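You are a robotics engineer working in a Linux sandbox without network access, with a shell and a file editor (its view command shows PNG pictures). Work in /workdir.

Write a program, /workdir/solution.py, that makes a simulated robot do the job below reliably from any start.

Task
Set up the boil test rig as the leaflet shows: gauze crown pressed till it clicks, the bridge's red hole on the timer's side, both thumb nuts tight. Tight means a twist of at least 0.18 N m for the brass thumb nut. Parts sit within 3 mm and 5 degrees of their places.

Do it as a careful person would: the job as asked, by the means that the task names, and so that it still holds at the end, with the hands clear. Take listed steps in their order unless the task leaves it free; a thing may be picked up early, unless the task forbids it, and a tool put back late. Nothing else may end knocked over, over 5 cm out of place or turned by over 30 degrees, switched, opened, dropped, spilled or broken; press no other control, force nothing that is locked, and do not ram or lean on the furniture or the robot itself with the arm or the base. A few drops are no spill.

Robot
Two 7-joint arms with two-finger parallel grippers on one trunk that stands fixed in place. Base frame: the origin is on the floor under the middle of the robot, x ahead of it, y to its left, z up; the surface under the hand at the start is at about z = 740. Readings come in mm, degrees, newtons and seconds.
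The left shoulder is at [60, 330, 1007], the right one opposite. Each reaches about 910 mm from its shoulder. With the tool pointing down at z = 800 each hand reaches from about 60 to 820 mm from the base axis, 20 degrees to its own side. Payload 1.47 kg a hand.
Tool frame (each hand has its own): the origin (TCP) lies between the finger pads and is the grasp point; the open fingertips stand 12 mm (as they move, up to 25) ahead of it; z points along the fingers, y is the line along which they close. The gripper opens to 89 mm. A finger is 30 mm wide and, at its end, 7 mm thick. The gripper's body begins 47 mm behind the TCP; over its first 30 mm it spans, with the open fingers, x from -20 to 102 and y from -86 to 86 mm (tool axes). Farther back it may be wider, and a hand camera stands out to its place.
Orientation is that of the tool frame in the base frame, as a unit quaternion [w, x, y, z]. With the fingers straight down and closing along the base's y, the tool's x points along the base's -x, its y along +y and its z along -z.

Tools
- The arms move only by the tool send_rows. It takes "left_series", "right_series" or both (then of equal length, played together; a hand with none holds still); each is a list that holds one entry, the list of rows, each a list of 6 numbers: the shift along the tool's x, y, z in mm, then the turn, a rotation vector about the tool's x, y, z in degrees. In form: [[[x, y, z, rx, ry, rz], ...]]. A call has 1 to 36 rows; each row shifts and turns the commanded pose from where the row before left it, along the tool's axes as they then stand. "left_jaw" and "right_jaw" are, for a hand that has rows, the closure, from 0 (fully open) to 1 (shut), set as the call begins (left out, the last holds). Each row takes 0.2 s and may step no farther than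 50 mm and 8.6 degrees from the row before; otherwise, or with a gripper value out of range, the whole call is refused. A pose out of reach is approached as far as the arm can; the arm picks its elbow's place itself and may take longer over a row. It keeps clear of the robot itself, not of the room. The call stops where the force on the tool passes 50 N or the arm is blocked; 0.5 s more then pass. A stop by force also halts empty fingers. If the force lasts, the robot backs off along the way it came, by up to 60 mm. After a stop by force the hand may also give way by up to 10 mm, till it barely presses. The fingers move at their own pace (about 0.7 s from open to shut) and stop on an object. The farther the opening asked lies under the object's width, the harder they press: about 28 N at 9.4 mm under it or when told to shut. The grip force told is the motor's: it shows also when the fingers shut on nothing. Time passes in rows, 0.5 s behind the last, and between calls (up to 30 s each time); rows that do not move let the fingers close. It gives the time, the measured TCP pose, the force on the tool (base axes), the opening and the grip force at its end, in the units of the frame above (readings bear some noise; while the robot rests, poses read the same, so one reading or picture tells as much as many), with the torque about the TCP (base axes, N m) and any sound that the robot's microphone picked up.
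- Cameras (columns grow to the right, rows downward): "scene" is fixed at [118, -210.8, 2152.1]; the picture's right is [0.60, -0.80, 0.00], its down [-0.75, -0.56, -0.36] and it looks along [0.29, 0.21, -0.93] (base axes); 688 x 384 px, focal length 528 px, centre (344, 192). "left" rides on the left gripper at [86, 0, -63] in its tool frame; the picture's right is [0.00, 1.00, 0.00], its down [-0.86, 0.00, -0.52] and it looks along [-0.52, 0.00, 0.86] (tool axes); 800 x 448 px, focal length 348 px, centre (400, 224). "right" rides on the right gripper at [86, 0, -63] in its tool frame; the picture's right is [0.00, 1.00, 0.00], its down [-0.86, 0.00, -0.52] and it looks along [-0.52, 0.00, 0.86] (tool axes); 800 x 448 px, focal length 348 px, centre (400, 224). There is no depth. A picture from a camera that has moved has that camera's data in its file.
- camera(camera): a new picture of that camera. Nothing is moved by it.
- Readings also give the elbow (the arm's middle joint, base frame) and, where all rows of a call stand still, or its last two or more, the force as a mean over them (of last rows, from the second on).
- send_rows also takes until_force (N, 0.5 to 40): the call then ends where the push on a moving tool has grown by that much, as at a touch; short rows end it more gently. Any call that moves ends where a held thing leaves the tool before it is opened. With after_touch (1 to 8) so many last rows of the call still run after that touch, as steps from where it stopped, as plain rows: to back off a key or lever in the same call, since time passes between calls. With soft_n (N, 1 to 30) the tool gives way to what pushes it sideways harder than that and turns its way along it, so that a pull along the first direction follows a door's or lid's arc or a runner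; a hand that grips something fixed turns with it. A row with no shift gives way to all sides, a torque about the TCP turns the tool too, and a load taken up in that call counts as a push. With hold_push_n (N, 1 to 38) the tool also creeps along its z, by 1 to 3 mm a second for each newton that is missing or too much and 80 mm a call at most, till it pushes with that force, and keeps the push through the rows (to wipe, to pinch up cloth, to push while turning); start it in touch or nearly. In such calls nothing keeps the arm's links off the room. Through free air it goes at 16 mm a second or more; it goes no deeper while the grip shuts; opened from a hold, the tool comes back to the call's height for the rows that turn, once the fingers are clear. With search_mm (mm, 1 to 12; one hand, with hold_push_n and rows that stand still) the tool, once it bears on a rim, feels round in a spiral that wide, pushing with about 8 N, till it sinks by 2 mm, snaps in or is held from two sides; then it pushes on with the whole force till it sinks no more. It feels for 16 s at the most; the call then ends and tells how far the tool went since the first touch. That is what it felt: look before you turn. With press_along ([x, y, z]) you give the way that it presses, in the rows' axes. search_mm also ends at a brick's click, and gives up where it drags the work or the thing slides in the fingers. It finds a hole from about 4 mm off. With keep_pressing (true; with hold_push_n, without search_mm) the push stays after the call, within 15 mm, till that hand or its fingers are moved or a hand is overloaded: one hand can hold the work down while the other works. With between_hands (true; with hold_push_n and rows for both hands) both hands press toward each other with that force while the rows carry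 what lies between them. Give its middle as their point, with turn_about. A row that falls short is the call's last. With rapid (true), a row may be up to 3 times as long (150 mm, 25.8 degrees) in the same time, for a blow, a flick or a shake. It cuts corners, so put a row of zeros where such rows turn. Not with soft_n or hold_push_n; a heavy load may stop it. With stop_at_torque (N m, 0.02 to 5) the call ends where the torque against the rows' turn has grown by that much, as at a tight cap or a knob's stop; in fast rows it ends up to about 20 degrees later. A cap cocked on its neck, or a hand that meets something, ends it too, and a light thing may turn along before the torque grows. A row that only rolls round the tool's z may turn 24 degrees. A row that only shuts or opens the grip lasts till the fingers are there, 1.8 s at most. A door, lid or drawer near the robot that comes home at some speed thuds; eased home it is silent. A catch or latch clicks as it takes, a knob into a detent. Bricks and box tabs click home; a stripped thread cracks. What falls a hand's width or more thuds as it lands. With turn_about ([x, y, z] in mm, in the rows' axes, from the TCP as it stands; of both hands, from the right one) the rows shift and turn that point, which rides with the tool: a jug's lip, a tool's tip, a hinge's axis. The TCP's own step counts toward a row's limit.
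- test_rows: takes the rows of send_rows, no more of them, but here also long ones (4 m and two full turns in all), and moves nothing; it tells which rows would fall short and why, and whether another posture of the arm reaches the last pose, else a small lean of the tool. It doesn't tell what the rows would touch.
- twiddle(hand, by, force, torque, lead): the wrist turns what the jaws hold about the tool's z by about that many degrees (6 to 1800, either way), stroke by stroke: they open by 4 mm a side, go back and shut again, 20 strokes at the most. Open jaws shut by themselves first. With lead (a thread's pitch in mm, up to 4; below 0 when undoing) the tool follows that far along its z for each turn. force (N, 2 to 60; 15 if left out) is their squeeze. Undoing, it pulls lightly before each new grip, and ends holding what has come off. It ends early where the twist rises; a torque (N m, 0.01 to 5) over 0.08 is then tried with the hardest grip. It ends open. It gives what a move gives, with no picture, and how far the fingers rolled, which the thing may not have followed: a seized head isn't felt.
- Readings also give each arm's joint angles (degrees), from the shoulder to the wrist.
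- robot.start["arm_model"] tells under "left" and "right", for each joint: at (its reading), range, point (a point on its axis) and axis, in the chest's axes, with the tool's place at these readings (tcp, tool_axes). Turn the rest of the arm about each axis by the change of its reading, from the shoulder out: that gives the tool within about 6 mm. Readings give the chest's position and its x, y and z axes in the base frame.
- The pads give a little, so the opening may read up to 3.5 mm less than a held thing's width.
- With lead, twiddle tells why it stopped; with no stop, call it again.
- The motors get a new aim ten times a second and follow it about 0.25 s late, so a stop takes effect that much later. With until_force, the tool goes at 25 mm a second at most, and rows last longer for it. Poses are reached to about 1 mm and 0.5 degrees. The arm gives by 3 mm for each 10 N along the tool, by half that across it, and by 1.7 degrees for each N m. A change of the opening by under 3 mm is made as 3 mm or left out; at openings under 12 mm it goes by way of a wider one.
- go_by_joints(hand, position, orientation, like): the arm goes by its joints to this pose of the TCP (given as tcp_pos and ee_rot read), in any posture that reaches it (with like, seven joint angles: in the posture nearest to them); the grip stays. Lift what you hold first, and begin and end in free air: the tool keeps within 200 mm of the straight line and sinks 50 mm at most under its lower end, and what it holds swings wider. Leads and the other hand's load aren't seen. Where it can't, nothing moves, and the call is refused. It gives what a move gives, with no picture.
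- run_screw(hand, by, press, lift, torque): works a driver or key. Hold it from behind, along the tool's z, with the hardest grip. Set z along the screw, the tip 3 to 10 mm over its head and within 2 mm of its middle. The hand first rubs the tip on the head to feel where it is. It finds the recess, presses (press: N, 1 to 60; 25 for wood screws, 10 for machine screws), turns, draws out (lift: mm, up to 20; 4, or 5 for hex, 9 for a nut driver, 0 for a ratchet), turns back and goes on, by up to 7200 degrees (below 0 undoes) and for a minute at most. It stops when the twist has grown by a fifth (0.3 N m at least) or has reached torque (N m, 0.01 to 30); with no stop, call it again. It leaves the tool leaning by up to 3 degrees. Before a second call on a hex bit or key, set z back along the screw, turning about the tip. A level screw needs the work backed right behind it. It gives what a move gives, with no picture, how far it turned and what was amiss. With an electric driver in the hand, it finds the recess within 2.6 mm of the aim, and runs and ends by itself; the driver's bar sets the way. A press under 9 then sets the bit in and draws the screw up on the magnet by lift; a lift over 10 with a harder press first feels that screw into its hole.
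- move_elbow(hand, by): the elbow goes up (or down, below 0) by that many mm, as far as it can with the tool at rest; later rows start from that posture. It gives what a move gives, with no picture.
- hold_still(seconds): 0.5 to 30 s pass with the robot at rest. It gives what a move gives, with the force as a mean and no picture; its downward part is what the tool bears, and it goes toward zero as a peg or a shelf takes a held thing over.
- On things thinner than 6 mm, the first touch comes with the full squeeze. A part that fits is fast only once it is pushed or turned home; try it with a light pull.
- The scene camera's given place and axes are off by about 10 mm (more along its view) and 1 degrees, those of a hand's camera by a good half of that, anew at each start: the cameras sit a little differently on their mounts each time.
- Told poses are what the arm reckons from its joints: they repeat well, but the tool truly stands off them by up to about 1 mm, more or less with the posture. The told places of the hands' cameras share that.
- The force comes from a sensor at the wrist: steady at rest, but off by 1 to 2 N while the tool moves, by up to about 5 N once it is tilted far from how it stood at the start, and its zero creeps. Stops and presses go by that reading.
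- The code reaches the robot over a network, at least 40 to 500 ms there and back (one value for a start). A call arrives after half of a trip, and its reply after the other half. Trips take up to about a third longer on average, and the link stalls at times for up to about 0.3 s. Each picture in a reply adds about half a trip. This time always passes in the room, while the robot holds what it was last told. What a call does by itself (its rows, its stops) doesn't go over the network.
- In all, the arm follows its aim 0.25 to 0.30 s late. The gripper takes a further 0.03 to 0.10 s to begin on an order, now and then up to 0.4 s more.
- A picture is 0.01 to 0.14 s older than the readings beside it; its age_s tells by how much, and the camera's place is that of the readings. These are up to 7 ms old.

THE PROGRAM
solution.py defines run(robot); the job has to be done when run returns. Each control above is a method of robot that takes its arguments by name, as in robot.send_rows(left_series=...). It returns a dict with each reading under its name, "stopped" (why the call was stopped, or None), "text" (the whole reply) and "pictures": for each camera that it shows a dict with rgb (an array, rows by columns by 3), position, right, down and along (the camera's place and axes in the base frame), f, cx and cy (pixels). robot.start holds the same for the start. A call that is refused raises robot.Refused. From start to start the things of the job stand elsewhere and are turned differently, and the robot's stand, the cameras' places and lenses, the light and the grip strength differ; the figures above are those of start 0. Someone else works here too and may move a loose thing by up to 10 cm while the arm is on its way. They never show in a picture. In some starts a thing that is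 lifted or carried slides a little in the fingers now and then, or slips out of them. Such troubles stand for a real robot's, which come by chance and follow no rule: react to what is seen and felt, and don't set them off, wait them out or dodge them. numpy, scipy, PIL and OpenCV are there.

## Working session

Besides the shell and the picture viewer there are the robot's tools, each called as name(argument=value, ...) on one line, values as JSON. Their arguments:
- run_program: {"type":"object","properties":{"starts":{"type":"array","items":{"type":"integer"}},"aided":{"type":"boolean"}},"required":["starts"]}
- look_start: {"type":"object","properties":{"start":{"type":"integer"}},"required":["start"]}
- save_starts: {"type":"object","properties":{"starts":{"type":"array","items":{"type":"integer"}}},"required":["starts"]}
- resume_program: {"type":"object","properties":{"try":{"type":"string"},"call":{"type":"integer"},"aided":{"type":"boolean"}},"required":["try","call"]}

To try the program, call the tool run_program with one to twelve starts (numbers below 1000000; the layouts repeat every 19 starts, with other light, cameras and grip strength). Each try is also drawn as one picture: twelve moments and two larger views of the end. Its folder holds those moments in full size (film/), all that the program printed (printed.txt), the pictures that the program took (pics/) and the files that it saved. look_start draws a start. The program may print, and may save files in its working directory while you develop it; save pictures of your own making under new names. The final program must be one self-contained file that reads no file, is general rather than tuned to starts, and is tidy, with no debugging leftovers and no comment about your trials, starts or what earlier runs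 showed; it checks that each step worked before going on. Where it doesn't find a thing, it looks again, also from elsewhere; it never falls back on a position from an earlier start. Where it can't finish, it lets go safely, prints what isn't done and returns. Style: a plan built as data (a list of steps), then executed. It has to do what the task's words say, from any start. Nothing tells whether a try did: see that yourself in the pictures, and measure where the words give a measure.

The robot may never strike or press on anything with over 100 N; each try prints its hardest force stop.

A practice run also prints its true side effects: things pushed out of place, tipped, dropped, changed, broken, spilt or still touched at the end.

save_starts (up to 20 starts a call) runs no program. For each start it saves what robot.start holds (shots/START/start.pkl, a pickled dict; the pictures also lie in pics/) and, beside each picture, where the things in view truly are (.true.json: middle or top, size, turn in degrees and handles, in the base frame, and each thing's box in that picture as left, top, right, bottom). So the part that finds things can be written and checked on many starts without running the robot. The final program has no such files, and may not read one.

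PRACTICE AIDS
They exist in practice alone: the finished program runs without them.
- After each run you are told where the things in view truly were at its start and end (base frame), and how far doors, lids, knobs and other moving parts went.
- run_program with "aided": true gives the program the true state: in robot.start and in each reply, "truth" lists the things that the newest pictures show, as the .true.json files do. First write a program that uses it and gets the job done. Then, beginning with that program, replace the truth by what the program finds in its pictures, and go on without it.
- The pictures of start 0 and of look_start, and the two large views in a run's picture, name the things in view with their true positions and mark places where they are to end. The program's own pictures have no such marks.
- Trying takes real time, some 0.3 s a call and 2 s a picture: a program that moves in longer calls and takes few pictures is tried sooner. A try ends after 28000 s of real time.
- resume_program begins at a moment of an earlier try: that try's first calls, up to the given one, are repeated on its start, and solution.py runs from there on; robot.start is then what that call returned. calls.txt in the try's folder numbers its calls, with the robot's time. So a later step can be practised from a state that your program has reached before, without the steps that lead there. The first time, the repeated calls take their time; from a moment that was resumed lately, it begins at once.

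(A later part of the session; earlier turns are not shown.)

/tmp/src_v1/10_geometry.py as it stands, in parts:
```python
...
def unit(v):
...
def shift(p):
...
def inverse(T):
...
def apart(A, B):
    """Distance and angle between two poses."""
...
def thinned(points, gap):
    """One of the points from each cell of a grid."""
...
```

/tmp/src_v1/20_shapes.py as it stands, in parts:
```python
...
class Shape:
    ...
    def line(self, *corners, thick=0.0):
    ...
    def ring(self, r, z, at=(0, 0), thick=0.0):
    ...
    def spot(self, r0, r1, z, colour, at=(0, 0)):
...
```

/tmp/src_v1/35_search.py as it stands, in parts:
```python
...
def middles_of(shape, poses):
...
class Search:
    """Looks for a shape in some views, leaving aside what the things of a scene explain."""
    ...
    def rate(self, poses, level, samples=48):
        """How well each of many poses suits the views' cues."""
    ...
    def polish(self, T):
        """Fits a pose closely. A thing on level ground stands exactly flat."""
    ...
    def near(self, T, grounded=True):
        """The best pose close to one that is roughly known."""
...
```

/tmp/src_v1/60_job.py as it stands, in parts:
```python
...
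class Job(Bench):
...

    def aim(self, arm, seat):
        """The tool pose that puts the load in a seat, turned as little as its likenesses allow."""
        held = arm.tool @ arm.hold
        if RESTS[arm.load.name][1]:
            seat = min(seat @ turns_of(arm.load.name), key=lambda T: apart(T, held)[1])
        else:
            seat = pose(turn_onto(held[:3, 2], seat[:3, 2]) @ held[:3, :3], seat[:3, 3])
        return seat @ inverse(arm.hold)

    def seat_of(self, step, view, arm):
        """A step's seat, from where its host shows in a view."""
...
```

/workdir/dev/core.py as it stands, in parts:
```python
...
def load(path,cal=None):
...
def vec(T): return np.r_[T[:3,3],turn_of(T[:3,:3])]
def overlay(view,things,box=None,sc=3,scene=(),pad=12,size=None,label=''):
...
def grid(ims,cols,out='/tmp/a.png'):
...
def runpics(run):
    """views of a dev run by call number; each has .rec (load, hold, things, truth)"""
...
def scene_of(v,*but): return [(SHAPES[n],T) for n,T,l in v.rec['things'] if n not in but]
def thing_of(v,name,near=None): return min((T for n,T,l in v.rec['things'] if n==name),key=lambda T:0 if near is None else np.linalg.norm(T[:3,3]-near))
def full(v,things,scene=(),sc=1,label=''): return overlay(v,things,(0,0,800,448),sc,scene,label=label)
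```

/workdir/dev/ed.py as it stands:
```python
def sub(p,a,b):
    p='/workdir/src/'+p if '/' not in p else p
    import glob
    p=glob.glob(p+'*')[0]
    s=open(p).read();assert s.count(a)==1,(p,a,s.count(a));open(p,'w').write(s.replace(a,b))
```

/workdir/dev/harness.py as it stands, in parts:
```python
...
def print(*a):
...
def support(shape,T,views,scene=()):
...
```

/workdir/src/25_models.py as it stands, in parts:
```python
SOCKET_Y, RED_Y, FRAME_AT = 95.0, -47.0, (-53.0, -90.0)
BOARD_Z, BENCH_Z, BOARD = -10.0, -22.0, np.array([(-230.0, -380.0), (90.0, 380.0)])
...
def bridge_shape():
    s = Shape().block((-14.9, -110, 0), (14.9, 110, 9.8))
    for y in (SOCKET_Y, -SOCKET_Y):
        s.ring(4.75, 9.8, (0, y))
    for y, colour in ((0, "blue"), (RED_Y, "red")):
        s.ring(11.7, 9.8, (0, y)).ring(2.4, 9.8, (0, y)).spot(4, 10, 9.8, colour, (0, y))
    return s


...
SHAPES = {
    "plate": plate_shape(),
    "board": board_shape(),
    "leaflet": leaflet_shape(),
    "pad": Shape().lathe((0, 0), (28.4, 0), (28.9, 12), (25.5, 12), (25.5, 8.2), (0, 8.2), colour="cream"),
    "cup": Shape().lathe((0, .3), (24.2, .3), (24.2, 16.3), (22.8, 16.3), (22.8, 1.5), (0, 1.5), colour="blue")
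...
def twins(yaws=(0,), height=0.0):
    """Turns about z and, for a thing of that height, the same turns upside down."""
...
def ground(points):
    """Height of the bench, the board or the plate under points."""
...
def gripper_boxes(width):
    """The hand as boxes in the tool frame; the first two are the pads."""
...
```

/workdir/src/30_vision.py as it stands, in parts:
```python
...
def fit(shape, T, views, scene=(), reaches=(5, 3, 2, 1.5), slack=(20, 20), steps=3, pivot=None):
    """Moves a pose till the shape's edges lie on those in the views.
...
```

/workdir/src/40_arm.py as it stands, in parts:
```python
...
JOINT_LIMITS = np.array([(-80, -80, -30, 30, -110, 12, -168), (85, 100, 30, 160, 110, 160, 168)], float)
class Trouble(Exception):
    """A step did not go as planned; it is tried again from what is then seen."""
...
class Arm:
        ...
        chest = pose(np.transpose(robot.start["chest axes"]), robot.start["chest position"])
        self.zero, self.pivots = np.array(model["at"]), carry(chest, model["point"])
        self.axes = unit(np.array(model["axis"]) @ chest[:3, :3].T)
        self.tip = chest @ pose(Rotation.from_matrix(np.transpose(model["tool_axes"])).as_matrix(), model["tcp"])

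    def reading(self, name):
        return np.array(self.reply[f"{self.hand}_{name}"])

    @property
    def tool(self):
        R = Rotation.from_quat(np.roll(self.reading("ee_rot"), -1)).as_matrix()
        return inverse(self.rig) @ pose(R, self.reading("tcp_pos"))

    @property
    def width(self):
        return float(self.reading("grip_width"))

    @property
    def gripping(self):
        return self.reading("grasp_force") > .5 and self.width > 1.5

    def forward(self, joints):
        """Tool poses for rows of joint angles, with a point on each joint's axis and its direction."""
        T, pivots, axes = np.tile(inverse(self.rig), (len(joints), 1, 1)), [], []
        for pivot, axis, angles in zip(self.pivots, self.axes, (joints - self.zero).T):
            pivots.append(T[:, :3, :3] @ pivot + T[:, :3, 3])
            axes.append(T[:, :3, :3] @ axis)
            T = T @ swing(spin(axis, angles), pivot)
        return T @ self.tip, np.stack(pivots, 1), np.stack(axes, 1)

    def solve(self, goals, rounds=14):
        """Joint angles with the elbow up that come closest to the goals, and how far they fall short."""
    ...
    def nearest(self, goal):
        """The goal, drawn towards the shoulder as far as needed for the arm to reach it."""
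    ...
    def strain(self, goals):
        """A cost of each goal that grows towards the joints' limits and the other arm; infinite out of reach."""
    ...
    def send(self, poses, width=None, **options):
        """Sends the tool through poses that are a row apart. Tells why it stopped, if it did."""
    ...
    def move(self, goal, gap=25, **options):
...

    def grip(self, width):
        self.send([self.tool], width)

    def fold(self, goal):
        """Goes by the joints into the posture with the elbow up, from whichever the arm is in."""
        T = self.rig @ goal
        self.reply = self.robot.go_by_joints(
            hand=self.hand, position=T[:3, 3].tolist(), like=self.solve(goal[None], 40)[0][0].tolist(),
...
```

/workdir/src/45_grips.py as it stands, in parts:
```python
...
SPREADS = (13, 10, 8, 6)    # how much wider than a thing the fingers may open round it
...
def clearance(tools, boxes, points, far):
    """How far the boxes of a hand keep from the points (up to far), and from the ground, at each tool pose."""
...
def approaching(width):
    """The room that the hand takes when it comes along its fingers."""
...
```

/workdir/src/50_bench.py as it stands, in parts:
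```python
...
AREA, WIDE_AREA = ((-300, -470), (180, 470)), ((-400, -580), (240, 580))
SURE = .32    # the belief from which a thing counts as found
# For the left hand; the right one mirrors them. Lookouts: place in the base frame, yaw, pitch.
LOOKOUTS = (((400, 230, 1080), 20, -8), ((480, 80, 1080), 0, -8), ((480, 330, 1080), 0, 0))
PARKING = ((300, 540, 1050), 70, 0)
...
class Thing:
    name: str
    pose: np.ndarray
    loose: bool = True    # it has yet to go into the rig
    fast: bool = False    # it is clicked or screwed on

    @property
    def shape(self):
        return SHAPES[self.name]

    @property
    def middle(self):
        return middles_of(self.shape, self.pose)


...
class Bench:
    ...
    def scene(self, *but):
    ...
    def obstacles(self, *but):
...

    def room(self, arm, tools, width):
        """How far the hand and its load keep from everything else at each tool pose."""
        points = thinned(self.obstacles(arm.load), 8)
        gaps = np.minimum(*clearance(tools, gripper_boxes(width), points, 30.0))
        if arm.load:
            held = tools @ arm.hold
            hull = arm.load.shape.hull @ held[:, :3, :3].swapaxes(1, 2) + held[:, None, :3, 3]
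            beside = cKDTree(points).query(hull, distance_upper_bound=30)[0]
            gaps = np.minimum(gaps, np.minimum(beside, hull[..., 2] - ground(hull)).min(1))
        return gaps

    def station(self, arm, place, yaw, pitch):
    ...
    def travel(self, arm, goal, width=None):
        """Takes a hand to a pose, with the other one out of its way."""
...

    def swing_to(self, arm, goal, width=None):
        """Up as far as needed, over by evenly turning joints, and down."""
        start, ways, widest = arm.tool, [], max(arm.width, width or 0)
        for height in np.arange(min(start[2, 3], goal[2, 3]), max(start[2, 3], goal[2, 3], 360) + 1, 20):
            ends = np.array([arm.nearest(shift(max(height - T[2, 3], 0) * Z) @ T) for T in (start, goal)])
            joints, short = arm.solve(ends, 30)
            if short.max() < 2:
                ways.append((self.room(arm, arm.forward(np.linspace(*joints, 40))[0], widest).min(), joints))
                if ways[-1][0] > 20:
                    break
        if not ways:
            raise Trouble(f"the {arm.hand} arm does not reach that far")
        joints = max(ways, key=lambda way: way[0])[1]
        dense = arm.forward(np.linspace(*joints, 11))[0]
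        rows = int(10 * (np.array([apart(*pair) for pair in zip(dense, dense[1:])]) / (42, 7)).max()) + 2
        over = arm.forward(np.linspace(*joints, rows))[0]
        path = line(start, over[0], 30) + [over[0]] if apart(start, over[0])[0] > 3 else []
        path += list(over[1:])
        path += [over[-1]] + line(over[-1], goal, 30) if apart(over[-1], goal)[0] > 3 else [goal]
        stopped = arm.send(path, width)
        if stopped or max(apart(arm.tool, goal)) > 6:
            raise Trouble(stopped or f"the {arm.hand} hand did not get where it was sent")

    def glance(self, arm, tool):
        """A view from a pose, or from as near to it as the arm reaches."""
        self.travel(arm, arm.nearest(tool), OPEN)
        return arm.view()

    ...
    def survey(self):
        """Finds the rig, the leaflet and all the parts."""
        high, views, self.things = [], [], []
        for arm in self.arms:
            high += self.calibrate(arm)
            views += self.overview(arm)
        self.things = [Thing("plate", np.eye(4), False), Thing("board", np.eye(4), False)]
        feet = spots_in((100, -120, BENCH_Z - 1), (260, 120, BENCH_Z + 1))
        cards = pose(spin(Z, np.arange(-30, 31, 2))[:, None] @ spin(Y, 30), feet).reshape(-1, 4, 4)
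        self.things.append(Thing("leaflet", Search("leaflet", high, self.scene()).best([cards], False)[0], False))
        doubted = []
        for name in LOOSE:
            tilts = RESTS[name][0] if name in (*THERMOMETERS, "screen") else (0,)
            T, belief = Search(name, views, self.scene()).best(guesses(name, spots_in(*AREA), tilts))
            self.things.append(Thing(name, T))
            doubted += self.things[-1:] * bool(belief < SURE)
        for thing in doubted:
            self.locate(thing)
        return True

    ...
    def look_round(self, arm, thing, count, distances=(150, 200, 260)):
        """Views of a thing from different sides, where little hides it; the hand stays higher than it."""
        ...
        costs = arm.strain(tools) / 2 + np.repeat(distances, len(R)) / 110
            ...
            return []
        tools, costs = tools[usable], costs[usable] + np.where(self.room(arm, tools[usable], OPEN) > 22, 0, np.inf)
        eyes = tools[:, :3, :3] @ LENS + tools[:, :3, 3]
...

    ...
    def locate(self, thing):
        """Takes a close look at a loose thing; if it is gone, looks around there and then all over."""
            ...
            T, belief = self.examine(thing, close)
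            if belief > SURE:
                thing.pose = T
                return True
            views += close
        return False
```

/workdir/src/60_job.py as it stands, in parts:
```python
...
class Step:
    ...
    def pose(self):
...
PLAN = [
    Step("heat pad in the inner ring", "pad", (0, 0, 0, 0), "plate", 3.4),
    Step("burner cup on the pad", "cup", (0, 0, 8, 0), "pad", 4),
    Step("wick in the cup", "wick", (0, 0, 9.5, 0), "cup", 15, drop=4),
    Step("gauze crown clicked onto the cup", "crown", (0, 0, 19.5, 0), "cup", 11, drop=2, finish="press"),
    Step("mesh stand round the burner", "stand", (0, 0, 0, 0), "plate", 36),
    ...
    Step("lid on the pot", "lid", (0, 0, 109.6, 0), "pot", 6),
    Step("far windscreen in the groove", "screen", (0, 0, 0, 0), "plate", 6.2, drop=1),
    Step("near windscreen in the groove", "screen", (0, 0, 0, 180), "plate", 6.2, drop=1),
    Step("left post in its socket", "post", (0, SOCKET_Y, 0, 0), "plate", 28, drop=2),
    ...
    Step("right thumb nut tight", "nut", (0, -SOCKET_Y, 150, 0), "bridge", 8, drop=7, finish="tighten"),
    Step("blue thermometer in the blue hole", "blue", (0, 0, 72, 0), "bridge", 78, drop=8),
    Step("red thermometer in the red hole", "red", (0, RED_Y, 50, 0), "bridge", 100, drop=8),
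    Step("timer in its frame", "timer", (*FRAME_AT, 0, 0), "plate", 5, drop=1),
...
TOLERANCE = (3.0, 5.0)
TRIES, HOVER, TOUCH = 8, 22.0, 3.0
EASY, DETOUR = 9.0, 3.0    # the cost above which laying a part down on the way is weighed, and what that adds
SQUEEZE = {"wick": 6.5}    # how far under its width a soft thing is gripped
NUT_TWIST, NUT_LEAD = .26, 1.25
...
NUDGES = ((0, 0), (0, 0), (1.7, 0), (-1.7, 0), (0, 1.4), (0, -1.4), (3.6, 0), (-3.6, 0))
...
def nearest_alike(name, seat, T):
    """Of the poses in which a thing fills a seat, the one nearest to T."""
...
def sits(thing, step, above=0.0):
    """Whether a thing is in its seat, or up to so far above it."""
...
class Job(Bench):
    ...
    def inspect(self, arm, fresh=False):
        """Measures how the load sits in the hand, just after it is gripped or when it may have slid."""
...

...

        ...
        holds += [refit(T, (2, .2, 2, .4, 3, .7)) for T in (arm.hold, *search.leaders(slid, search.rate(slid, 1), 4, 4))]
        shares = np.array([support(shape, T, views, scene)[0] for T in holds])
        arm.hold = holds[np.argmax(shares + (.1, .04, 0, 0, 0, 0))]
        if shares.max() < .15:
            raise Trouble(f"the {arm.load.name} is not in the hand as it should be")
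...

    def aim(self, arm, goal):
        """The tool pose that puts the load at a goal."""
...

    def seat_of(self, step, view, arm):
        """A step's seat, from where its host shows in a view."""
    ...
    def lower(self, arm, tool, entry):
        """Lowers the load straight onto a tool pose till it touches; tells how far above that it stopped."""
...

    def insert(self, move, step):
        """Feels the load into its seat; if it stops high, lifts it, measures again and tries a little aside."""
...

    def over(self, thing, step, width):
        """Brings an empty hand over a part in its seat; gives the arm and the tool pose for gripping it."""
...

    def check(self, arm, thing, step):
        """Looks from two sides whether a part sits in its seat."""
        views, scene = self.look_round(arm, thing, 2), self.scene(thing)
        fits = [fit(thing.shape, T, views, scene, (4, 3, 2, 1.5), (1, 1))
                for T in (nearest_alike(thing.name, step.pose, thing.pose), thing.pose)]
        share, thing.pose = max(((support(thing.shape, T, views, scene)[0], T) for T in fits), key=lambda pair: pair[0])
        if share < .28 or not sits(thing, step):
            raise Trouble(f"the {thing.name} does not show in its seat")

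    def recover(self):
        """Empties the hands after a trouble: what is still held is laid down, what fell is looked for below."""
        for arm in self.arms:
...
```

```bash
cd /workdir; cat > /tmp/e1.py <<'EOF'
exec(open('/workdir/dev/ed.py').read())
sub('40','''    def grip(self, width):
        self.send([self.tool], width)
''','''    def grip(self, width):
        """Sets the fingers, and waits till they are there or have shut on something."""
        self.send([self.tool], width)
        for _ in range(2):
            if self.width < width - 2.5 or (self.width > width + 2.5 and not self.gripping):
                self.send([self.tool] * 2)
''')
sub('40','''    def forward(self, joints):''','''    @property
    def twisted(self):
        """Whether the upper arm has rolled away from the posture with the elbow up."""
        return abs(self.reading("joint angles")[2]) > JOINT_LIMITS[1, 2]

    def forward(self, joints):''')
sub('50','''    fast: bool = False    # it is clicked or screwed on
''','''    fast: bool = False    # it is clicked or screwed on
    lost: bool = False    # its pose is only a guess
''')
sub('50','''    def room(self, arm, tools, width):
        """How far the hand and its load keep from everything else at each tool pose."""
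        points = thinned(self.obstacles(arm.load), 8)
        gaps = np.minimum(*clearance(tools, gripper_boxes(width), points, 30.0))
        if arm.load:
            held = tools @ arm.hold
            hull = arm.load.shape.hull @ held[:, :3, :3].swapaxes(1, 2) + held[:, None, :3, 3]
            beside = cKDTree(points).query(hull, distance_upper_bound=30)[0]
            gaps = np.minimum(gaps, np.minimum(beside, hull[..., 2] - ground(hull)).min(1))
        return gaps
''','''    def room(self, arm, tools, *widths):
        """How far the load, and the hand at some openings, keep from everything else at each tool pose."""
        points, gaps = thinned(self.obstacles(arm.load), 8), [np.full(len(tools), 30.0)]
        for width in widths:
            gaps += clearance(tools, gripper_boxes(width), points, 30.0)
        if arm.load:
            held, shape = tools @ arm.hold, arm.load.shape
            skin = thinned(np.vstack([shape.hull, shape.skin]), 8) @ held[:, :3, :3].swapaxes(1, 2) + held[:, None, :3, 3]
            beside = cKDTree(points).query(skin, distance_upper_bound=30)[0]
            gaps.append(np.minimum(beside, skin[..., 2] - ground(skin)).min(1))
        if any(thing.lost for thing in self.things):
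            gaps.append(tools[:, 2, 3] - TALLEST)
        return np.min(gaps, 0)
''')
sub('50','''SURE = .32    # the belief from which a thing counts as found
''','''SURE = .32                     # the belief from which a thing counts as found
TALLEST, ALOFT = 105.0, 240.0    # heights of the tool that clear a thing which may lie anywhere, and the whole rig
''')
sub('50','''        start, ways, widest = arm.tool, [], max(arm.width, width or 0)
        for height in np.arange(min(start[2, 3], goal[2, 3]), max(start[2, 3], goal[2, 3], 360) + 1, 20):
''','''        start, ways, refold = arm.tool, [], arm.twisted and not arm.load
        widths = [arm.width] if width is None else np.linspace(arm.width, width, 3)
        lowest = max(min(start[2, 3], goal[2, 3]), ALOFT * refold)
        for height in np.arange(lowest, max(start[2, 3], goal[2, 3], 360) + 1, 20):
''')
sub('50','''40))[0], widest).min(), joints))''','''40))[0], *widths).min(), joints))''')
sub('50','''        path += list(over[1:])
        path += [over[-1]] + line(over[-1], goal, 30) if apart(over[-1], goal)[0] > 3 else [goal]
        stopped = arm.send(path, width)
''','''        path += list(over[1:])
        if refold and not arm.send(path, width):
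            arm.fold(over[-1])
            path, over = [], [arm.tool]
        path += [over[-1]] + line(over[-1], goal, 30) if apart(over[-1], goal)[0] > 3 else [goal]
        stopped = refold and arm.reply["stopped"] or arm.send(path, width)
''')
sub('50','''        doubted = []
''','')
sub('50','''            self.things.append(Thing(name, T))
            doubted += self.things[-1:] * bool(belief < SURE)
        for thing in doubted:
            self.locate(thing)
''','''            self.things.append(Thing(name, T, lost=belief < SURE))
        for thing in self.things:
            if thing.lost:
                self.locate(thing)
''')
sub('50','''            if belief > SURE:
                thing.pose = T
                return True
''','''            thing.lost = belief < SURE
            if not thing.lost:
                thing.pose = T
                return True
''')
sub('25','''        s.ring(11.7, 9.8, (0, y)).ring(2.4, 9.8, (0, y)).spot(4, 10, 9.8, colour, (0, y))''','''        s.ring(11.7, 9.8, (0, y)).ring(2.4, 9.8, (0, y)).spot(4, 10, 9.8, colour, (0, y))''')
sub('60','(0, 0, 9.5, 0), "cup", 15, drop=4)','(0, 0, 11.3, 0), "cup", 13, drop=2.2)')
sub('60','''(0, 0, 0, 0), "plate", 6.2, drop=1),''','''(0, 0, 0, 0), "plate", 6.2),''')
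sub('60','''(0, 0, 0, 180), "plate", 6.2, drop=1),''','''(0, 0, 0, 180), "plate", 6.2),''')
sub('60','(0, 0, 72, 0), "bridge", 78, drop=8)','(0, 0, 74, 0), "bridge", 78, drop=6)')
sub('60','(0, RED_Y, 50, 0), "bridge", 100, drop=8)','(0, RED_Y, 52, 0), "bridge", 100, drop=6)')
sub('60','SQUEEZE = {"wick": 6.5}','SQUEEZE = {"wick": 9.0}')
sub('60','''        shares = np.array([support(shape, T, views, scene)[0] for T in holds])
        arm.hold = holds[np.argmax(shares + (.1, .04, 0, 0, 0, 0))]
''','''        holds.insert(2, fit(shape, arm.hold, views, scene, (8, 5, 3, 2, 1.5), (2, .5, 2, 2, 3, 3), pivot=18 * Z))
        shares = np.array([support(shape, T, views, scene)[0] for T in holds])
        arm.hold = holds[np.argmax(shares + np.pad((.1, .05, .01), (0, len(holds) - 3)))]
''')
EOF
python3 /tmp/e1.py; sed -n 80,140p dev/core.py; sed -n 24,28p src/20_shapes.py
```

```text
            s=-Di@(b+B@dx);g[0]=shift(s[:3])@swing(turn_by(s[3:]),g[0][:3,3])@g[0]
    print('support %.3f'%np.concatenate(sup).mean(),{k:round(float(v),2) for k,v in zip(keys,x)})
    return dict(zip(keys,x))
def rig_of(log):
    posts=[t['centre'] for l in log for t in l['truth'] or [] if t['name']=='square post'][:2]
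    return shift([posts[0][0]+85,max(p[1] for p in posts)+255,762])
def percal(vs,C,names,height=762,hands=('left','right'),report=False):
    sh=SHAPES['plate'];out=[]
    for h in hands:
        pv=[v for v in vs if v.hand==h and v.name in names]
        for it in range(2):
            Ts=[max((fit(sh,shift(d)@C,[v],reaches=(3,2,1.5),slack=(2,.3)) for d in([0,0,0],[1.5,0,0],[-1.5,0,0],[0,1.5,0],[0,-1.5,0])[:5 if it==0 else 1]),key=lambda T:support(sh,T,[v])) for v in pv]
            sup=[support(sh,T,[v])[0] for v,T in zip(pv,Ts)]
            C1=calibrate(pv,Ts,height)
            if it==0:C=C1
        if report: print(h,vec(C1),vec(pv[0].camera.mount),np.array(sup),np.array([support(sh,C1,[v])[0] for v in pv]))
        out.append(np.r_[vec(pv[0].camera.mount),vec(C1)])
    return np.array(out)

def rigload(path,cal):
    """views in the rig frame"""
    cal=np.load(cal);vs,cams,log=load(path,cal[:,:6])
    for v in vs:
        c=cal[int(v.hand=='right'),6:];B=inverse(pose(turn_by(c[3:]),c[:3]));v.tool=B@v.tool
    C=rig_of(log)[:3,3];tr=[(n,dict(t,centre=np.array(t['centre'])-C)) for n,t in truths(log)]
    return vs,tr
def survey(s): return rigload(f'survey/{s}.pkl',f'dev/rig_s{s}.npy')
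def true_pose(n,t):
    """pose of an upright part from truth"""
    R=spin(Z,t['yaw']+90);m=bbox(n)
    return pose(R,t['centre']-R@m)
def best_fit(sh,Ts,views,scene=(),**kw): return max((fit(sh,T,views,scene,**kw) for T in Ts),key=lambda T:support(sh,T,views,scene)[0])
def set_wood(vs):
    g=np.stack(np.meshgrid(np.arange(-220,85,5),np.arange(-370,370,5),[-10]),-1).reshape(-1,3);g=g[(abs(g[:,1])>135)|(g[:,0]<-160)]
    for v in vs[:2]: v.camera.wood=np.median(sample(v.rgb,v.project(g[v.sees(g,())])[0]),0)

def bbox(n): return (SHAPES[n].skin.min(0)+SHAPES[n].skin.max(0))/2
def runpics(run):
    """views of a dev run by call number; each has .rec (load, hold, things, truth)"""
    run=glob.glob(f'/workdir/runs/{run}*')[0];recs=pickle.load(open(run+'/pics.pkl','rb'));files=sorted(glob.glob(run+'/pics/*_[lr]*.png'),key=lambda f:int(os.path.basename(f).split('_')[0]))[-len(recs):]
    class D(dict):
        def __missing__(s,n):
            r,f=[(r,f) for r,f in zip(recs,files) if r['n']==n][0];c=Camera(r['pic'],r['rig']@r['tool']);c.mount=r['mount'];c.wood=r['wood'];tool=r['tool']
            if int(os.path.basename(run)[:3])<12:
                M,B={'right':([81.53,-2.65,-69.05,-24.65,-23.67,87.51],[.76,-.74,.32,.05,.05,-.27]),'left':([88.71,1.06,-65.96,-24.6,-24.8,87.39],[.31,-.16,-.03,-.13,.01,.16])}[r['hand']]
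                c.mount=pose(turn_by(M[3:]),M[:3]);tool=pose(turn_by(B[3:]),B[:3])@tool
            v=View(dict(r['pic'],rgb=cv2.imread(f)[:,:,::-1]),c,tool,r['width']);v.rec=r;v.file=f;s[n]=v;return v
    d=D();d.recs=recs;return d
def scene_of(v,*but): return [(SHAPES[n],T) for n,T,l in v.rec['things'] if n not in but]
def thing_of(v,name,near=None): return min((T for n,T,l in v.rec['things'] if n==name),key=lambda T:0 if near is None else np.linalg.norm(T[:3,3]-near))
def full(v,things,scene=(),sc=1,label=''): return overlay(v,things,(0,0,800,448),sc,scene,label=label)
    @cached_property
    def hull(self):
        return scattered(self.skin, 64)

    @cached_property
```

```bash
cd /workdir; cat > /tmp/e2.py <<'EOF'
exec(open('/workdir/dev/ed.py').read())
s=open('src/50_bench.py').read()
a=s.index('    def swing_to(');b=s.index('    def glance(')
s=s[:a]+'''    def way_over(self, arm, goal, widths, lowest):
        """Rows by evenly turning joints from above the tool to above a goal, no higher than needed."""
        start, ways = arm.tool, []
        for height in np.arange(max(min(start[2, 3], goal[2, 3]), lowest), max(start[2, 3], goal[2, 3], 360) + 1, 20):
            ends = np.array([arm.nearest(shift(max(height - T[2, 3], 0) * Z) @ T) for T in (start, goal)])
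            joints, short = arm.solve(ends, 30)
            if short.max() < 2:
                ways.append((self.room(arm, arm.forward(np.linspace(*joints, 40))[0], *widths).min(), joints))
                if ways[-1][0] > ROOMY:
                    break
        if not ways:
            raise Trouble(f"the {arm.hand} arm does not reach that far")
        joints = max(ways, key=lambda way: way[0])[1]
        dense = arm.forward(np.linspace(*joints, 11))[0]
        rows = int(10 * (np.array([apart(*pair) for pair in zip(dense, dense[1:])]) / (42, 7)).max()) + 2
        return list(arm.forward(np.linspace(*joints, rows))[0])

    def swing_to(self, arm, goal, width=None):
        """Up, over and down. An empty arm that has twisted is set right on the way."""
        refold = arm.twisted and not arm.load
        widths = [arm.width] if width is None else np.linspace(arm.width, width, 3)
        over = self.way_over(arm, goal, widths, ALOFT if refold else BENCH_Z)
        up = line(arm.tool, over[0], 30) + over[:1] if apart(arm.tool, over[0])[0] > 3 else []
        down = over[-1:] + line(over[-1], goal, 30) if apart(over[-1], goal)[0] > 3 else [goal]
        stopped = arm.send(up + over[1:] + down * (not refold), width)
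        if refold and not stopped:
            arm.fold(over[-1])
            stopped = arm.send(down)
        if stopped or max(apart(arm.tool, goal)) > 6:
            raise Trouble(stopped or f"the {arm.hand} hand did not get where it was sent")

'''+s[b:]
open('src/50_bench.py','w').write(s)
sub('50','''TALLEST, ALOFT = 105.0, 240.0    # heights of the tool that clear a thing which may lie anywhere, and the whole rig
''','''ROOMY = 20.0                   # the room that a hand and its load need for an unguarded move
TALLEST, ALOFT = 105.0, 240.0  # heights of the tool that clear a thing which may lie anywhere, and the whole rig
''')
sub('50','OPEN) > 22, 0, np.inf)','OPEN) > ROOMY + 2, 0, np.inf)')
s=open('src/60_job.py').read()
a=s.index('    def insert(');b=s.index('    def over(')
s=s[:a]+'''    def bring(self, arm, step, hover):
        """Carries the load to just over its seat. Where the way down is narrow, it is measured again before."""
        tools = shift(np.multiply.outer(np.arange(0, 160, 10), Z)) @ hover
        rooms = np.minimum(self.room(arm, tools), ROOMY - 2)
        top = tools[np.argmax(np.where(np.isfinite(arm.strain(tools)), rooms, 0))]
        self.travel(arm, top)
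        if top[2, 3] > hover[2, 3]:
            self.inspect(arm)
            tool = self.aim(arm, step.pose)
            top, hover = (shift(height * Z) @ tool for height in (top[2, 3] - tool[2, 3], step.entry + HOVER))
            if arm.send(line(arm.tool, top, 5) + line(top, hover, 5), until_force=TOUCH + 1):
                raise Trouble(f"the {step.part} met something on its way down")

    def insert(self, move, step):
        """Feels the load into its seat; if it stops high, lifts it, measures again and tries a little aside."""
        arm, hover, home = move.arm, shift((step.entry + HOVER) * Z), step.drop + 2.2
        self.bring(arm, step, hover @ move.leave)
        for along, across in NUDGES:
            seat = self.seat_of(step, self.inspect(arm), arm)
            side = unit(arm.tool[:3, 1] * (1, 1, 0))
            tool = shift(along * np.cross(side, Z) + across * side) @ self.aim(arm, seat)
            height = self.lower(arm, tool, step.entry)
            if home < height < step.entry - 8:
                arm.move(shift(-3.5 * Z) @ tool, 3, until_force=PUSH)
                height = arm.tool[2, 3] - tool[2, 3]
            if height < home:
                return
            arm.move(hover @ tool, 10)
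        raise Trouble(f"the {step.part} does not go into its seat")

'''+s[b:]
a=s.index('    def aim(');b=s.index('    def seat_of(')
s=s[:a]+'''    def aim(self, arm, seat):
        """The tool pose that puts the load in a seat."""
        tool = nearest_alike(arm.load.name, seat, arm.tool @ arm.hold) @ inverse(arm.hold)
        boxes = approaching(arm.width + min(SPREADS)) + [[2.5], [-2.5]]
        free = np.min(clearance(tool[None], boxes, self.obstacles(arm.load), 8.0)) > 0
        if not free or apart(tool, arm.tool)[1] > 35 or not np.isfinite(arm.strain(tool[None])[0]):
            raise Trouble(f"the {arm.load.name} has slid too far in the fingers")
        return tool

'''+s[b:]
a=s.index('    def check(');b=s.index('    def recover(')
s=s[:a]+'''    def check(self, arm, thing, step):
        """Looks from two sides whether a part shows in its seat, and in no other pose better."""
        search = Search(thing.name, self.look_round(arm, thing, 2), self.scene(thing))
        seat = nearest_alike(thing.name, step.pose, thing.pose)
        seated = fit(thing.shape, seat, search.views, search.scene, (3, 2, 1.5), (.3, .3, .2, .15, .15, .5))
        other, belief = search.near(thing.pose, False)
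        thing.pose = seated if search.belief(seated) > belief - .07 else other
        if search.belief(thing.pose) < SURE - .05 or not sits(thing, step):
            raise Trouble(f"the {thing.name} does not show in its seat")

'''+s[b:]
open('src/60_job.py','w').write(s)
sub('60','TRIES, HOVER, TOUCH = 8, 22.0, 3.0\n','TRIES, HOVER = 8, 22.0\nTOUCH, PUSH = 3.0, 9.0     # forces in N: for feeling, and for a part that binds on its way in\n')
EOF
python3 /tmp/e2.py; grep -h "check" runs/014_start*/log.txt | cut -c1-150 | head -70
```

```text
  90 < check <pad [-0.2 -0.5 6.2] t0> off 0.6 0.5 err[-0.7 0.2 -0.5] t0/0 0.73/506 0.73
 112 < check <cup [0.2 0.1 14.8] t1> off 0.4 0.7 err[-0.2 -0.2 0. ] t1/0 0.58/517 0.51
 134 < check <wick [0.4 1.4 21.9] t1> off 2.1 0.5 err[-1. 0. -0.6] t1/0 0.69/154 0.59
 161 < check <crown [0.1 -0.1 31. ] t1> off 0.7 1.0 err[-0.4 -1.5 -1.4] t1/0 0.64/351 0.62
 195 < check <stand [0.5 -0.5 33.9] t0> off 0.7 0.4 err[-0.9 -0.8 -0.7] t0/0 0.70/881 0.70
 218 < check <pot [1. 0. 82.2] t0> off 1.0 0.2 err[-0.6 -0.3 0.3] t0/0 0.56/600 0.56
 241 < check <lid [0.8 -1.6 114.9] t1> off 2.2 0.6 err[-0.7 -0.9 -0.1] t1/0 0.59/346 0.61
 288 < check <screen [37.9 0. 42.6] t0> off 1.0 0.4 err[-4.2 -2.3 -3.1] t0/5 0.31/474 0.30
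 313 < check <screen [-38.3 -0.2 42.9] t0> off 0.8 0.8 err[-0. 0.5 -1. ] t0/0 0.64/498 0.64
 347 < check <post [-0.1 95. 79. ] t0> off 0.9 0.5 err[-0.6 -0.4 -1.5] t0/0 0.67/448 0.67
 369 < check <post [-0.5 -95.4 78.7] t0> off 1.1 0.3 err[-0.8 -0.7 -1.8] t0/0 0.68/395 0.68
 394 < check <bridge [1.4 -0.4 145.4] t1> off 1.5 0.6 err[-0.1 -0.1 -0.3] t1/0 0.79/991 0.79
 422 < check <nut [0.6 95.6 158.2] t1> off 1.0 0.8 err[185.2 15.3 159.8] t1/0 0.64/193 0.32
 451 < check <nut [0.2 -95.2 158.3] t1> off 0.1 0.8 err[-0.2 -0.5 0. ] t1/0 0.59/191 0.38
 492 < check <blue [1.1 -0.1 156.8] t1> off 2.9 0.5 err[-0.1 -0.7 -0.1] t1/0 0.35/233 0.69
 523 < check <red [-0.6 -48. 154.1] t0> off 2.5 0.4 err[-0.1 -0.6 -0.7] t0/0 0.73/302 0.74
 546 < check <timer [-53.1 -90.3 10.1] t0> off 1.1 0.2 err[-1.5 -0.7 0.6] t0/0 0.73/364 0.73
 220 < check <pad [-0.1 0. 6. ] t0> off 0.2 0.3 err[0.1 0.4 0.1] t0/0 0.55/504 0.55
 262 < check <cup [0.3 0.9 15. ] t1> off 1.1 0.7 err[0.5 0.2 0.9] t1/0 0.48/496 0.48
 357 < check <wick [0. 0.8 21.9] t0> off 1.6 0.3 err[0.2 0.1 0.2] t0/0 0.56/162 0.57
 102 < check <pad [-0.8 -0.2 6. ] t0> off 0.9 0.1 err[-0.2 -1.2 -0.5] t0/0 0.61/500 0.61
 124 < check <cup [-0.5 -0.4 15.7] t2> off 1.3 1.6 err[0.2 -0.5 1.1] t2/0 0.50/518 0.51
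 163 < check <wick [0.1 -0.5 21.9] t1> off 1.5 0.5 err[-0.2 -0.5 -0.4] t1/0 0.63/165 0.63
 190 < check <crown [-0.3 -0.1 32. ] t1> off 0.4 0.7 err[-0.6 -1.1 -0.3] t1/0 0.57/350 0.57
 212 < check <stand [-0.5 -0.6 33.9] t0> off 0.8 0.2 err[-0.8 -0.6 -0.5] t0/0 0.55/883 0.58
 236 < check <pot [0.1 -0.3 82.2] t0> off 0.8 0.5 err[-0.4 -1.3 0.5] t0/0 0.62/634 0.62
 260 < check <lid [-0.5 -0.7 115.6] t1> off 1.1 0.6 err[0.2 -0.7 0.8] t1/0 0.55/333 0.55
 283 < check <screen [39.2 -0.9 43.6] t0> off 1.2 0.1 err[-0.8 -1. -0. ] t0/0 0.58/431 0.60
 309 < check <screen [-38.3 -0.5 43.1] t1> off 0.7 0.7 err[0. -0.5 -0.6] t1/0 0.60/470 0.61
 337 < check <post [0.1 95.4 78.9] t0> off 0.7 0.5 err[-0.2 0.4 -1.4] t0/0 0.70/385 0.70
 382 < check <post [0.5 -94.3 78.8] t0> off 1.6 0.7 err[0.1 0.6 -1.5] t0/0 0.60/401 0.60
 405 < check <bridge [-0.4 -1.1 145.4] t1> off 0.7 1.2 err[-0.7 -0.5 -0. ] t1/0 0.71/862 0.71
 433 < check <nut [0.4 95.1 157.9] t1> off 0.7 1.1 err[179.2 -17.9 159.8] t1/0 0.58/191 0.17
 461 < check <nut [0.1 -94.9 158.1] t1> off 0.3 0.6 err[-1.3 -1.1 0. ] t1/0 0.49/193 0.22
 484 < check <blue [-0.7 0.7 156.6] t0> off 2.6 0.5 err[-0.3 -0.4 -0.1] t0/0 0.51/247 0.69
 512 < check <red [-0.2 -47.6 154.2] t1> off 2.6 0.7 err[-0.6 -1.2 -0.4] t1/0 0.64/275 0.64
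 535 < check <timer [-52.3 -90.4 9.3] t0> off 0.9 0.7 err[0.4 -0.4 0. ] t0/0 0.69/368 0.69
  91 < check <pad [0.6 -0.1 6.2] t0> off 0.6 0.3 err[0.5 -0.2 0.5] t0/0 0.55/488 0.55
 116 < check <cup [0.3 0.4 14.2] t1> off 0.7 0.5 err[-0.7 0.3 0.3] t1/0 0.44/495 0.45
 139 < check <wick [0. 0.8 23.5] t0> off 3.1 0.2 err[-0. 0.6 1.9] t0/0 0.52/166 0.62
```

```bash
cd /workdir; cat > dev/chk.py <<'EOF'
exec(open('/workdir/dev/core.py').read())
import re
for run in sys.argv[1:]:
    P=runpics(run);ns=[r['n'] for r in P.recs];k=-1
    for l in open(glob.glob(f'/workdir/runs/{run}*')[0]+'/log.txt'):
        if 'CHECKPOINT' in l: k=int(l.split()[-1])
        if '< check' in l:
            n=int(l.split()[0]);step=PLAN[k];vs=[P[m] for m in [m for m in ns if m<=n][-2:]];th=vs[-1].rec['things']
            i=min((i for i,t in enumerate(th) if t[0]==step.part and t[2]),key=lambda i:apart(th[i][1],step.pose)[0]+(apart(th[i][1],step.pose)[1]*(step.part=='screen')))
            thing=Thing(*th[i]);scene=[(SHAPES[t[0]],t[1]) for j,t in enumerate(th) if j!=i]
            t0=time.process_time();search=Search(thing.name,vs,scene);seat=nearest_alike(thing.name,step.pose,thing.pose)
            seated=fit(thing.shape,seat,vs,scene,(3,2,1.5),(.3,.3,.2,.15,.15,.5));other,b=search.near(thing.pose,False)
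            def off(T):
                s=nearest_alike(thing.name,step.pose,T);return '%s %.1f'%((middles_of(thing.shape,T)-middles_of(thing.shape,s)).round(1),apart(s,T)[1])
            print(run[-2:],n,step.part,'seated %.2f'%search.belief(seated),off(seated),'| free %.2f'%b,off(other),'%.1fs'%(time.process_time()-t0),flush=True)
EOF
export OMP_NUM_THREADS=1; (python3 dev/chk.py 014_start0 014_start4 > /tmp/c1.txt 2>&1 &) ; python3 dev/chk.py 014_start13 014_start10 2>&1 | head -30; sleep 3; head -30 /tmp/c1.txt
```

```text
13 102 pad seated 0.51 [-0.7 -0.2 -0.1] 0.0 | free 0.54 [-0.4  0.4 -0.5] 177.8 1.4s
13 124 cup seated 0.32 [-0.1 -0.2  0.2] 0.0 | free 0.36 [-0.4 -0.5  1. ] 1.6 1.3s
13 163 wick seated 0.28 [ 0.1 -0.4 -0.2] 0.0 | free 0.27 [-0.6 -0.9  0.6] 1.0 1.1s
13 190 crown seated 0.45 [-0.4 -0.   0. ] 0.0 | free 0.46 [-0.2 -0.1  0.4] 0.7 1.2s
13 212 stand seated 0.45 [-0.1 -0.2  0.4] 0.2 | free 0.43 [-0.5 -0.7 -0.4] 0.2 3.2s
13 236 pot seated 0.42 [-0.  -0.1 -0.5] 0.2 | free 0.43 [-0.1 -0.3 -0.6] 0.5 2.6s
13 260 lid seated 0.32 [-0.4 -0.5 -0.3] 0.0 | free 0.33 [-0.4 -0.4 -0.8] 0.5 1.3s
13 283 screen seated 0.45 [ 0.5 -0.2  0.2] 0.1 | free 0.51 [ 0.6 -1.   0. ] 0.1 1.4s
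13 309 screen seated 0.50 [ 0.3 -0.3 -0.1] 0.2 | free 0.48 [ 0.4 -0.5 -0. ] 0.1 1.3s
13 337 post seated 0.52 [ 0.1  0.4 -0.1] 0.2 | free 0.53 [ 0.2  0.5 -0. ] 1.1 1.1s
13 382 post seated 0.40 [0.4 0.2 0. ] 0.3 | free 0.41 [0.3 0.2 0. ] 1.1 1.1s
13 405 bridge seated 0.47 [-0.4 -0.4  0.3] 0.2 | free 0.50 [-0.4 -0.5  0.4] 1.3 1.3s
13 433 nut seated 0.35 [ 0.3  0.2 -0.1] 0.0 | free 0.32 [ 1.6 -0.1  2.8] 25.2 0.9s
13 461 nut seated 0.37 [ 0.   0.  -0.1] 0.0 | free 0.44 [ 0.8  0.2 -0.2] 1.5 0.8s
13 484 blue seated 0.43 [-0.4  0.6  0.1] 0.0 | free 0.44 [-0.7  0.8  0.2] 0.6 0.9s
13 512 red seated 0.33 [-0.1 -0.4 -0. ] 0.1 | free 0.35 [-0.2 -0.6 -0. ] 0.5 0.9s
13 535 timer seated 0.56 [ 0.7 -0.3  0.2] 0.3 | free 0.57 [ 0.8 -0.4  0.2] 0.8 0.9s
10 220 pad seated 0.51 [-0.1  0.  -0.1] 0.0 | free 0.51 [-0.1  0.1 -0. ] 0.0 0.7s
10 262 cup seated 0.28 [-0.   0.4  0.3] 0.0 | free 0.36 [ 0.2  0.8 -0.1] 0.8 0.8s
10 357 wick seated 0.20 [ 0.1  0.2 -0. ] 0.0 | free 0.26 [-5.9  4.   4.3] 13.4 0.7s
t0 90 pad seated 0.60 [-0.2 -0.5 -0. ] 0.1 | free 0.60 [-0.2 -0.5 -0. ] 0.0 2.2s
t0 112 cup seated 0.37 [0.2 0.1 0.1] 0.0 | free 0.33 [ 0.  -1.2  1.7] 0.4 2.0s
t0 134 wick seated 0.33 [ 0.2  0.8 -0. ] 0.0 | free 0.43 [0.2 0.6 1.1] 0.6 0.9s
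t0 161 crown seated 0.38 [ 0.2 -0.  -0.1] 0.0 | free 0.40 [0.6 0.  0.3] 0.9 1.0s
t0 195 stand seated 0.50 [ 0.2 -0.3  0.1] 0.1 | free 0.49 [ 0.3 -0.5 -0.4] 0.4 2.2s
t0 218 pot seated 0.43 [ 0.6 -0.1 -0.6] 0.1 | free 0.44 [ 0.8  0.  -0.7] 0.2 1.7s
t0 241 lid seated 0.20 [-0.4 -0.7 -0.1] 0.0 | free 0.27 [ 1.1 -1.1 -1.3] 0.7 1.0s
t0 288 screen seated 0.18 [-0.1  0.   0. ] 0.0 | free 0.42 [1.4 0.  3. ] 8.6 1.0s
t0 313 screen seated 0.48 [ 0.1 -0.1 -0.2] 0.3 | free 0.46 [ 0.1 -0.4 -0. ] 0.5 1.0s
t0 347 post seated 0.55 [-0.2 -0.1 -0. ] 0.2 | free 0.54 [-0.2 -0.1 -0. ] 0.2 1.1s
t0 369 post seated 0.42 [-0.4 -0.3 -0. ] 0.2 | free 0.42 [-0.4 -0.3 -0. ] 0.4 1.0s
t0 394 bridge seated 0.55 [1.3 0.2 0.3] 0.1 | free 0.56 [1.4 0.2 0.3] 0.6 1.7s
t0 422 nut seated 0.37 [ 0.2 -0.1 -0.2] 0.0 | free 0.39 [-3.3  0.1 -3.7] 30.0 1.0s
t0 451 nut seated 0.45 [ 0.1 -0.2  0. ] 0.0 | free 0.34 [-3.  -1.2 -2.6] 27.5 0.8s
t0 492 blue seated 0.43 [ 0.5 -0.1  0.3] 0.0 | free 0.43 [ 1.2 -0.2  0.3] 0.9 1.2s
t0 523 red seated 0.37 [-0.4 -0.7 -0.2] 0.1 | free 0.39 [-0.6 -1.  -0.3] 0.4 1.4s
t0 546 timer seated 0.48 [ 0.  -0.2  0.6] 0.1 | free 0.53 [-0.1 -0.3  1. ] 0.5 1.4s
t4 91 pad seated 0.48 [ 0.4 -0.1 -0. ] 0.0 | free 0.49 [ 0.5 -0.1 -0. ] 0.0 1.1s
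t4 116 cup seated 0.32 [ 0.2  0.3 -0.1] 0.0 | free 0.33 [3.3 1.8 6. ] 147.8 1.1s
t4 139 wick seated 0.25 [-0.3 -0.3  0.2] 0.0 | free 0.31 [0.  0.8 1.1] 0.5 0.9s
```

```bash
cd /workdir; cat > /tmp/t.py <<'EOF'
exec(open('/workdir/dev/core.py').read())
P=runpics('014_start13');ns=[r['n'] for r in P.recs];n=102
vs=[P[m] for m in [m for m in ns if m<=n][-2:]];scene=scene_of(vs[-1],'pad');T=thing_of(vs[-1],'pad')
s=Search('pad',vs,scene);U,b=s.near(T,False)
ims=[]
for A in (U,U@s.twins[1],s.polish(T)):
    print(vec(A),support(s.shape,A,vs,scene),s.rate(A[None],2))
    ims+=[overlay(v,[(s.shape,A)],scene=scene,size=330) for v in vs]
grid(ims,6)
EOF
OMP_NUM_THREADS=1 python3 /tmp/t.py
```

```text
[  -0.35    0.16   11.79 -136.75 -113.94   -1.32] (np.float64(0.5392364745884787), 254) [0.54]
[-0.48  0.6  -0.2   2.17 -0.92 79.59] (np.float64(0.3373452897075122), 503) [0.45]
[-0.85 -0.22 -0.   -0.   -0.   74.93] (np.float64(0.6120104197704084), 501) [0.4]
```

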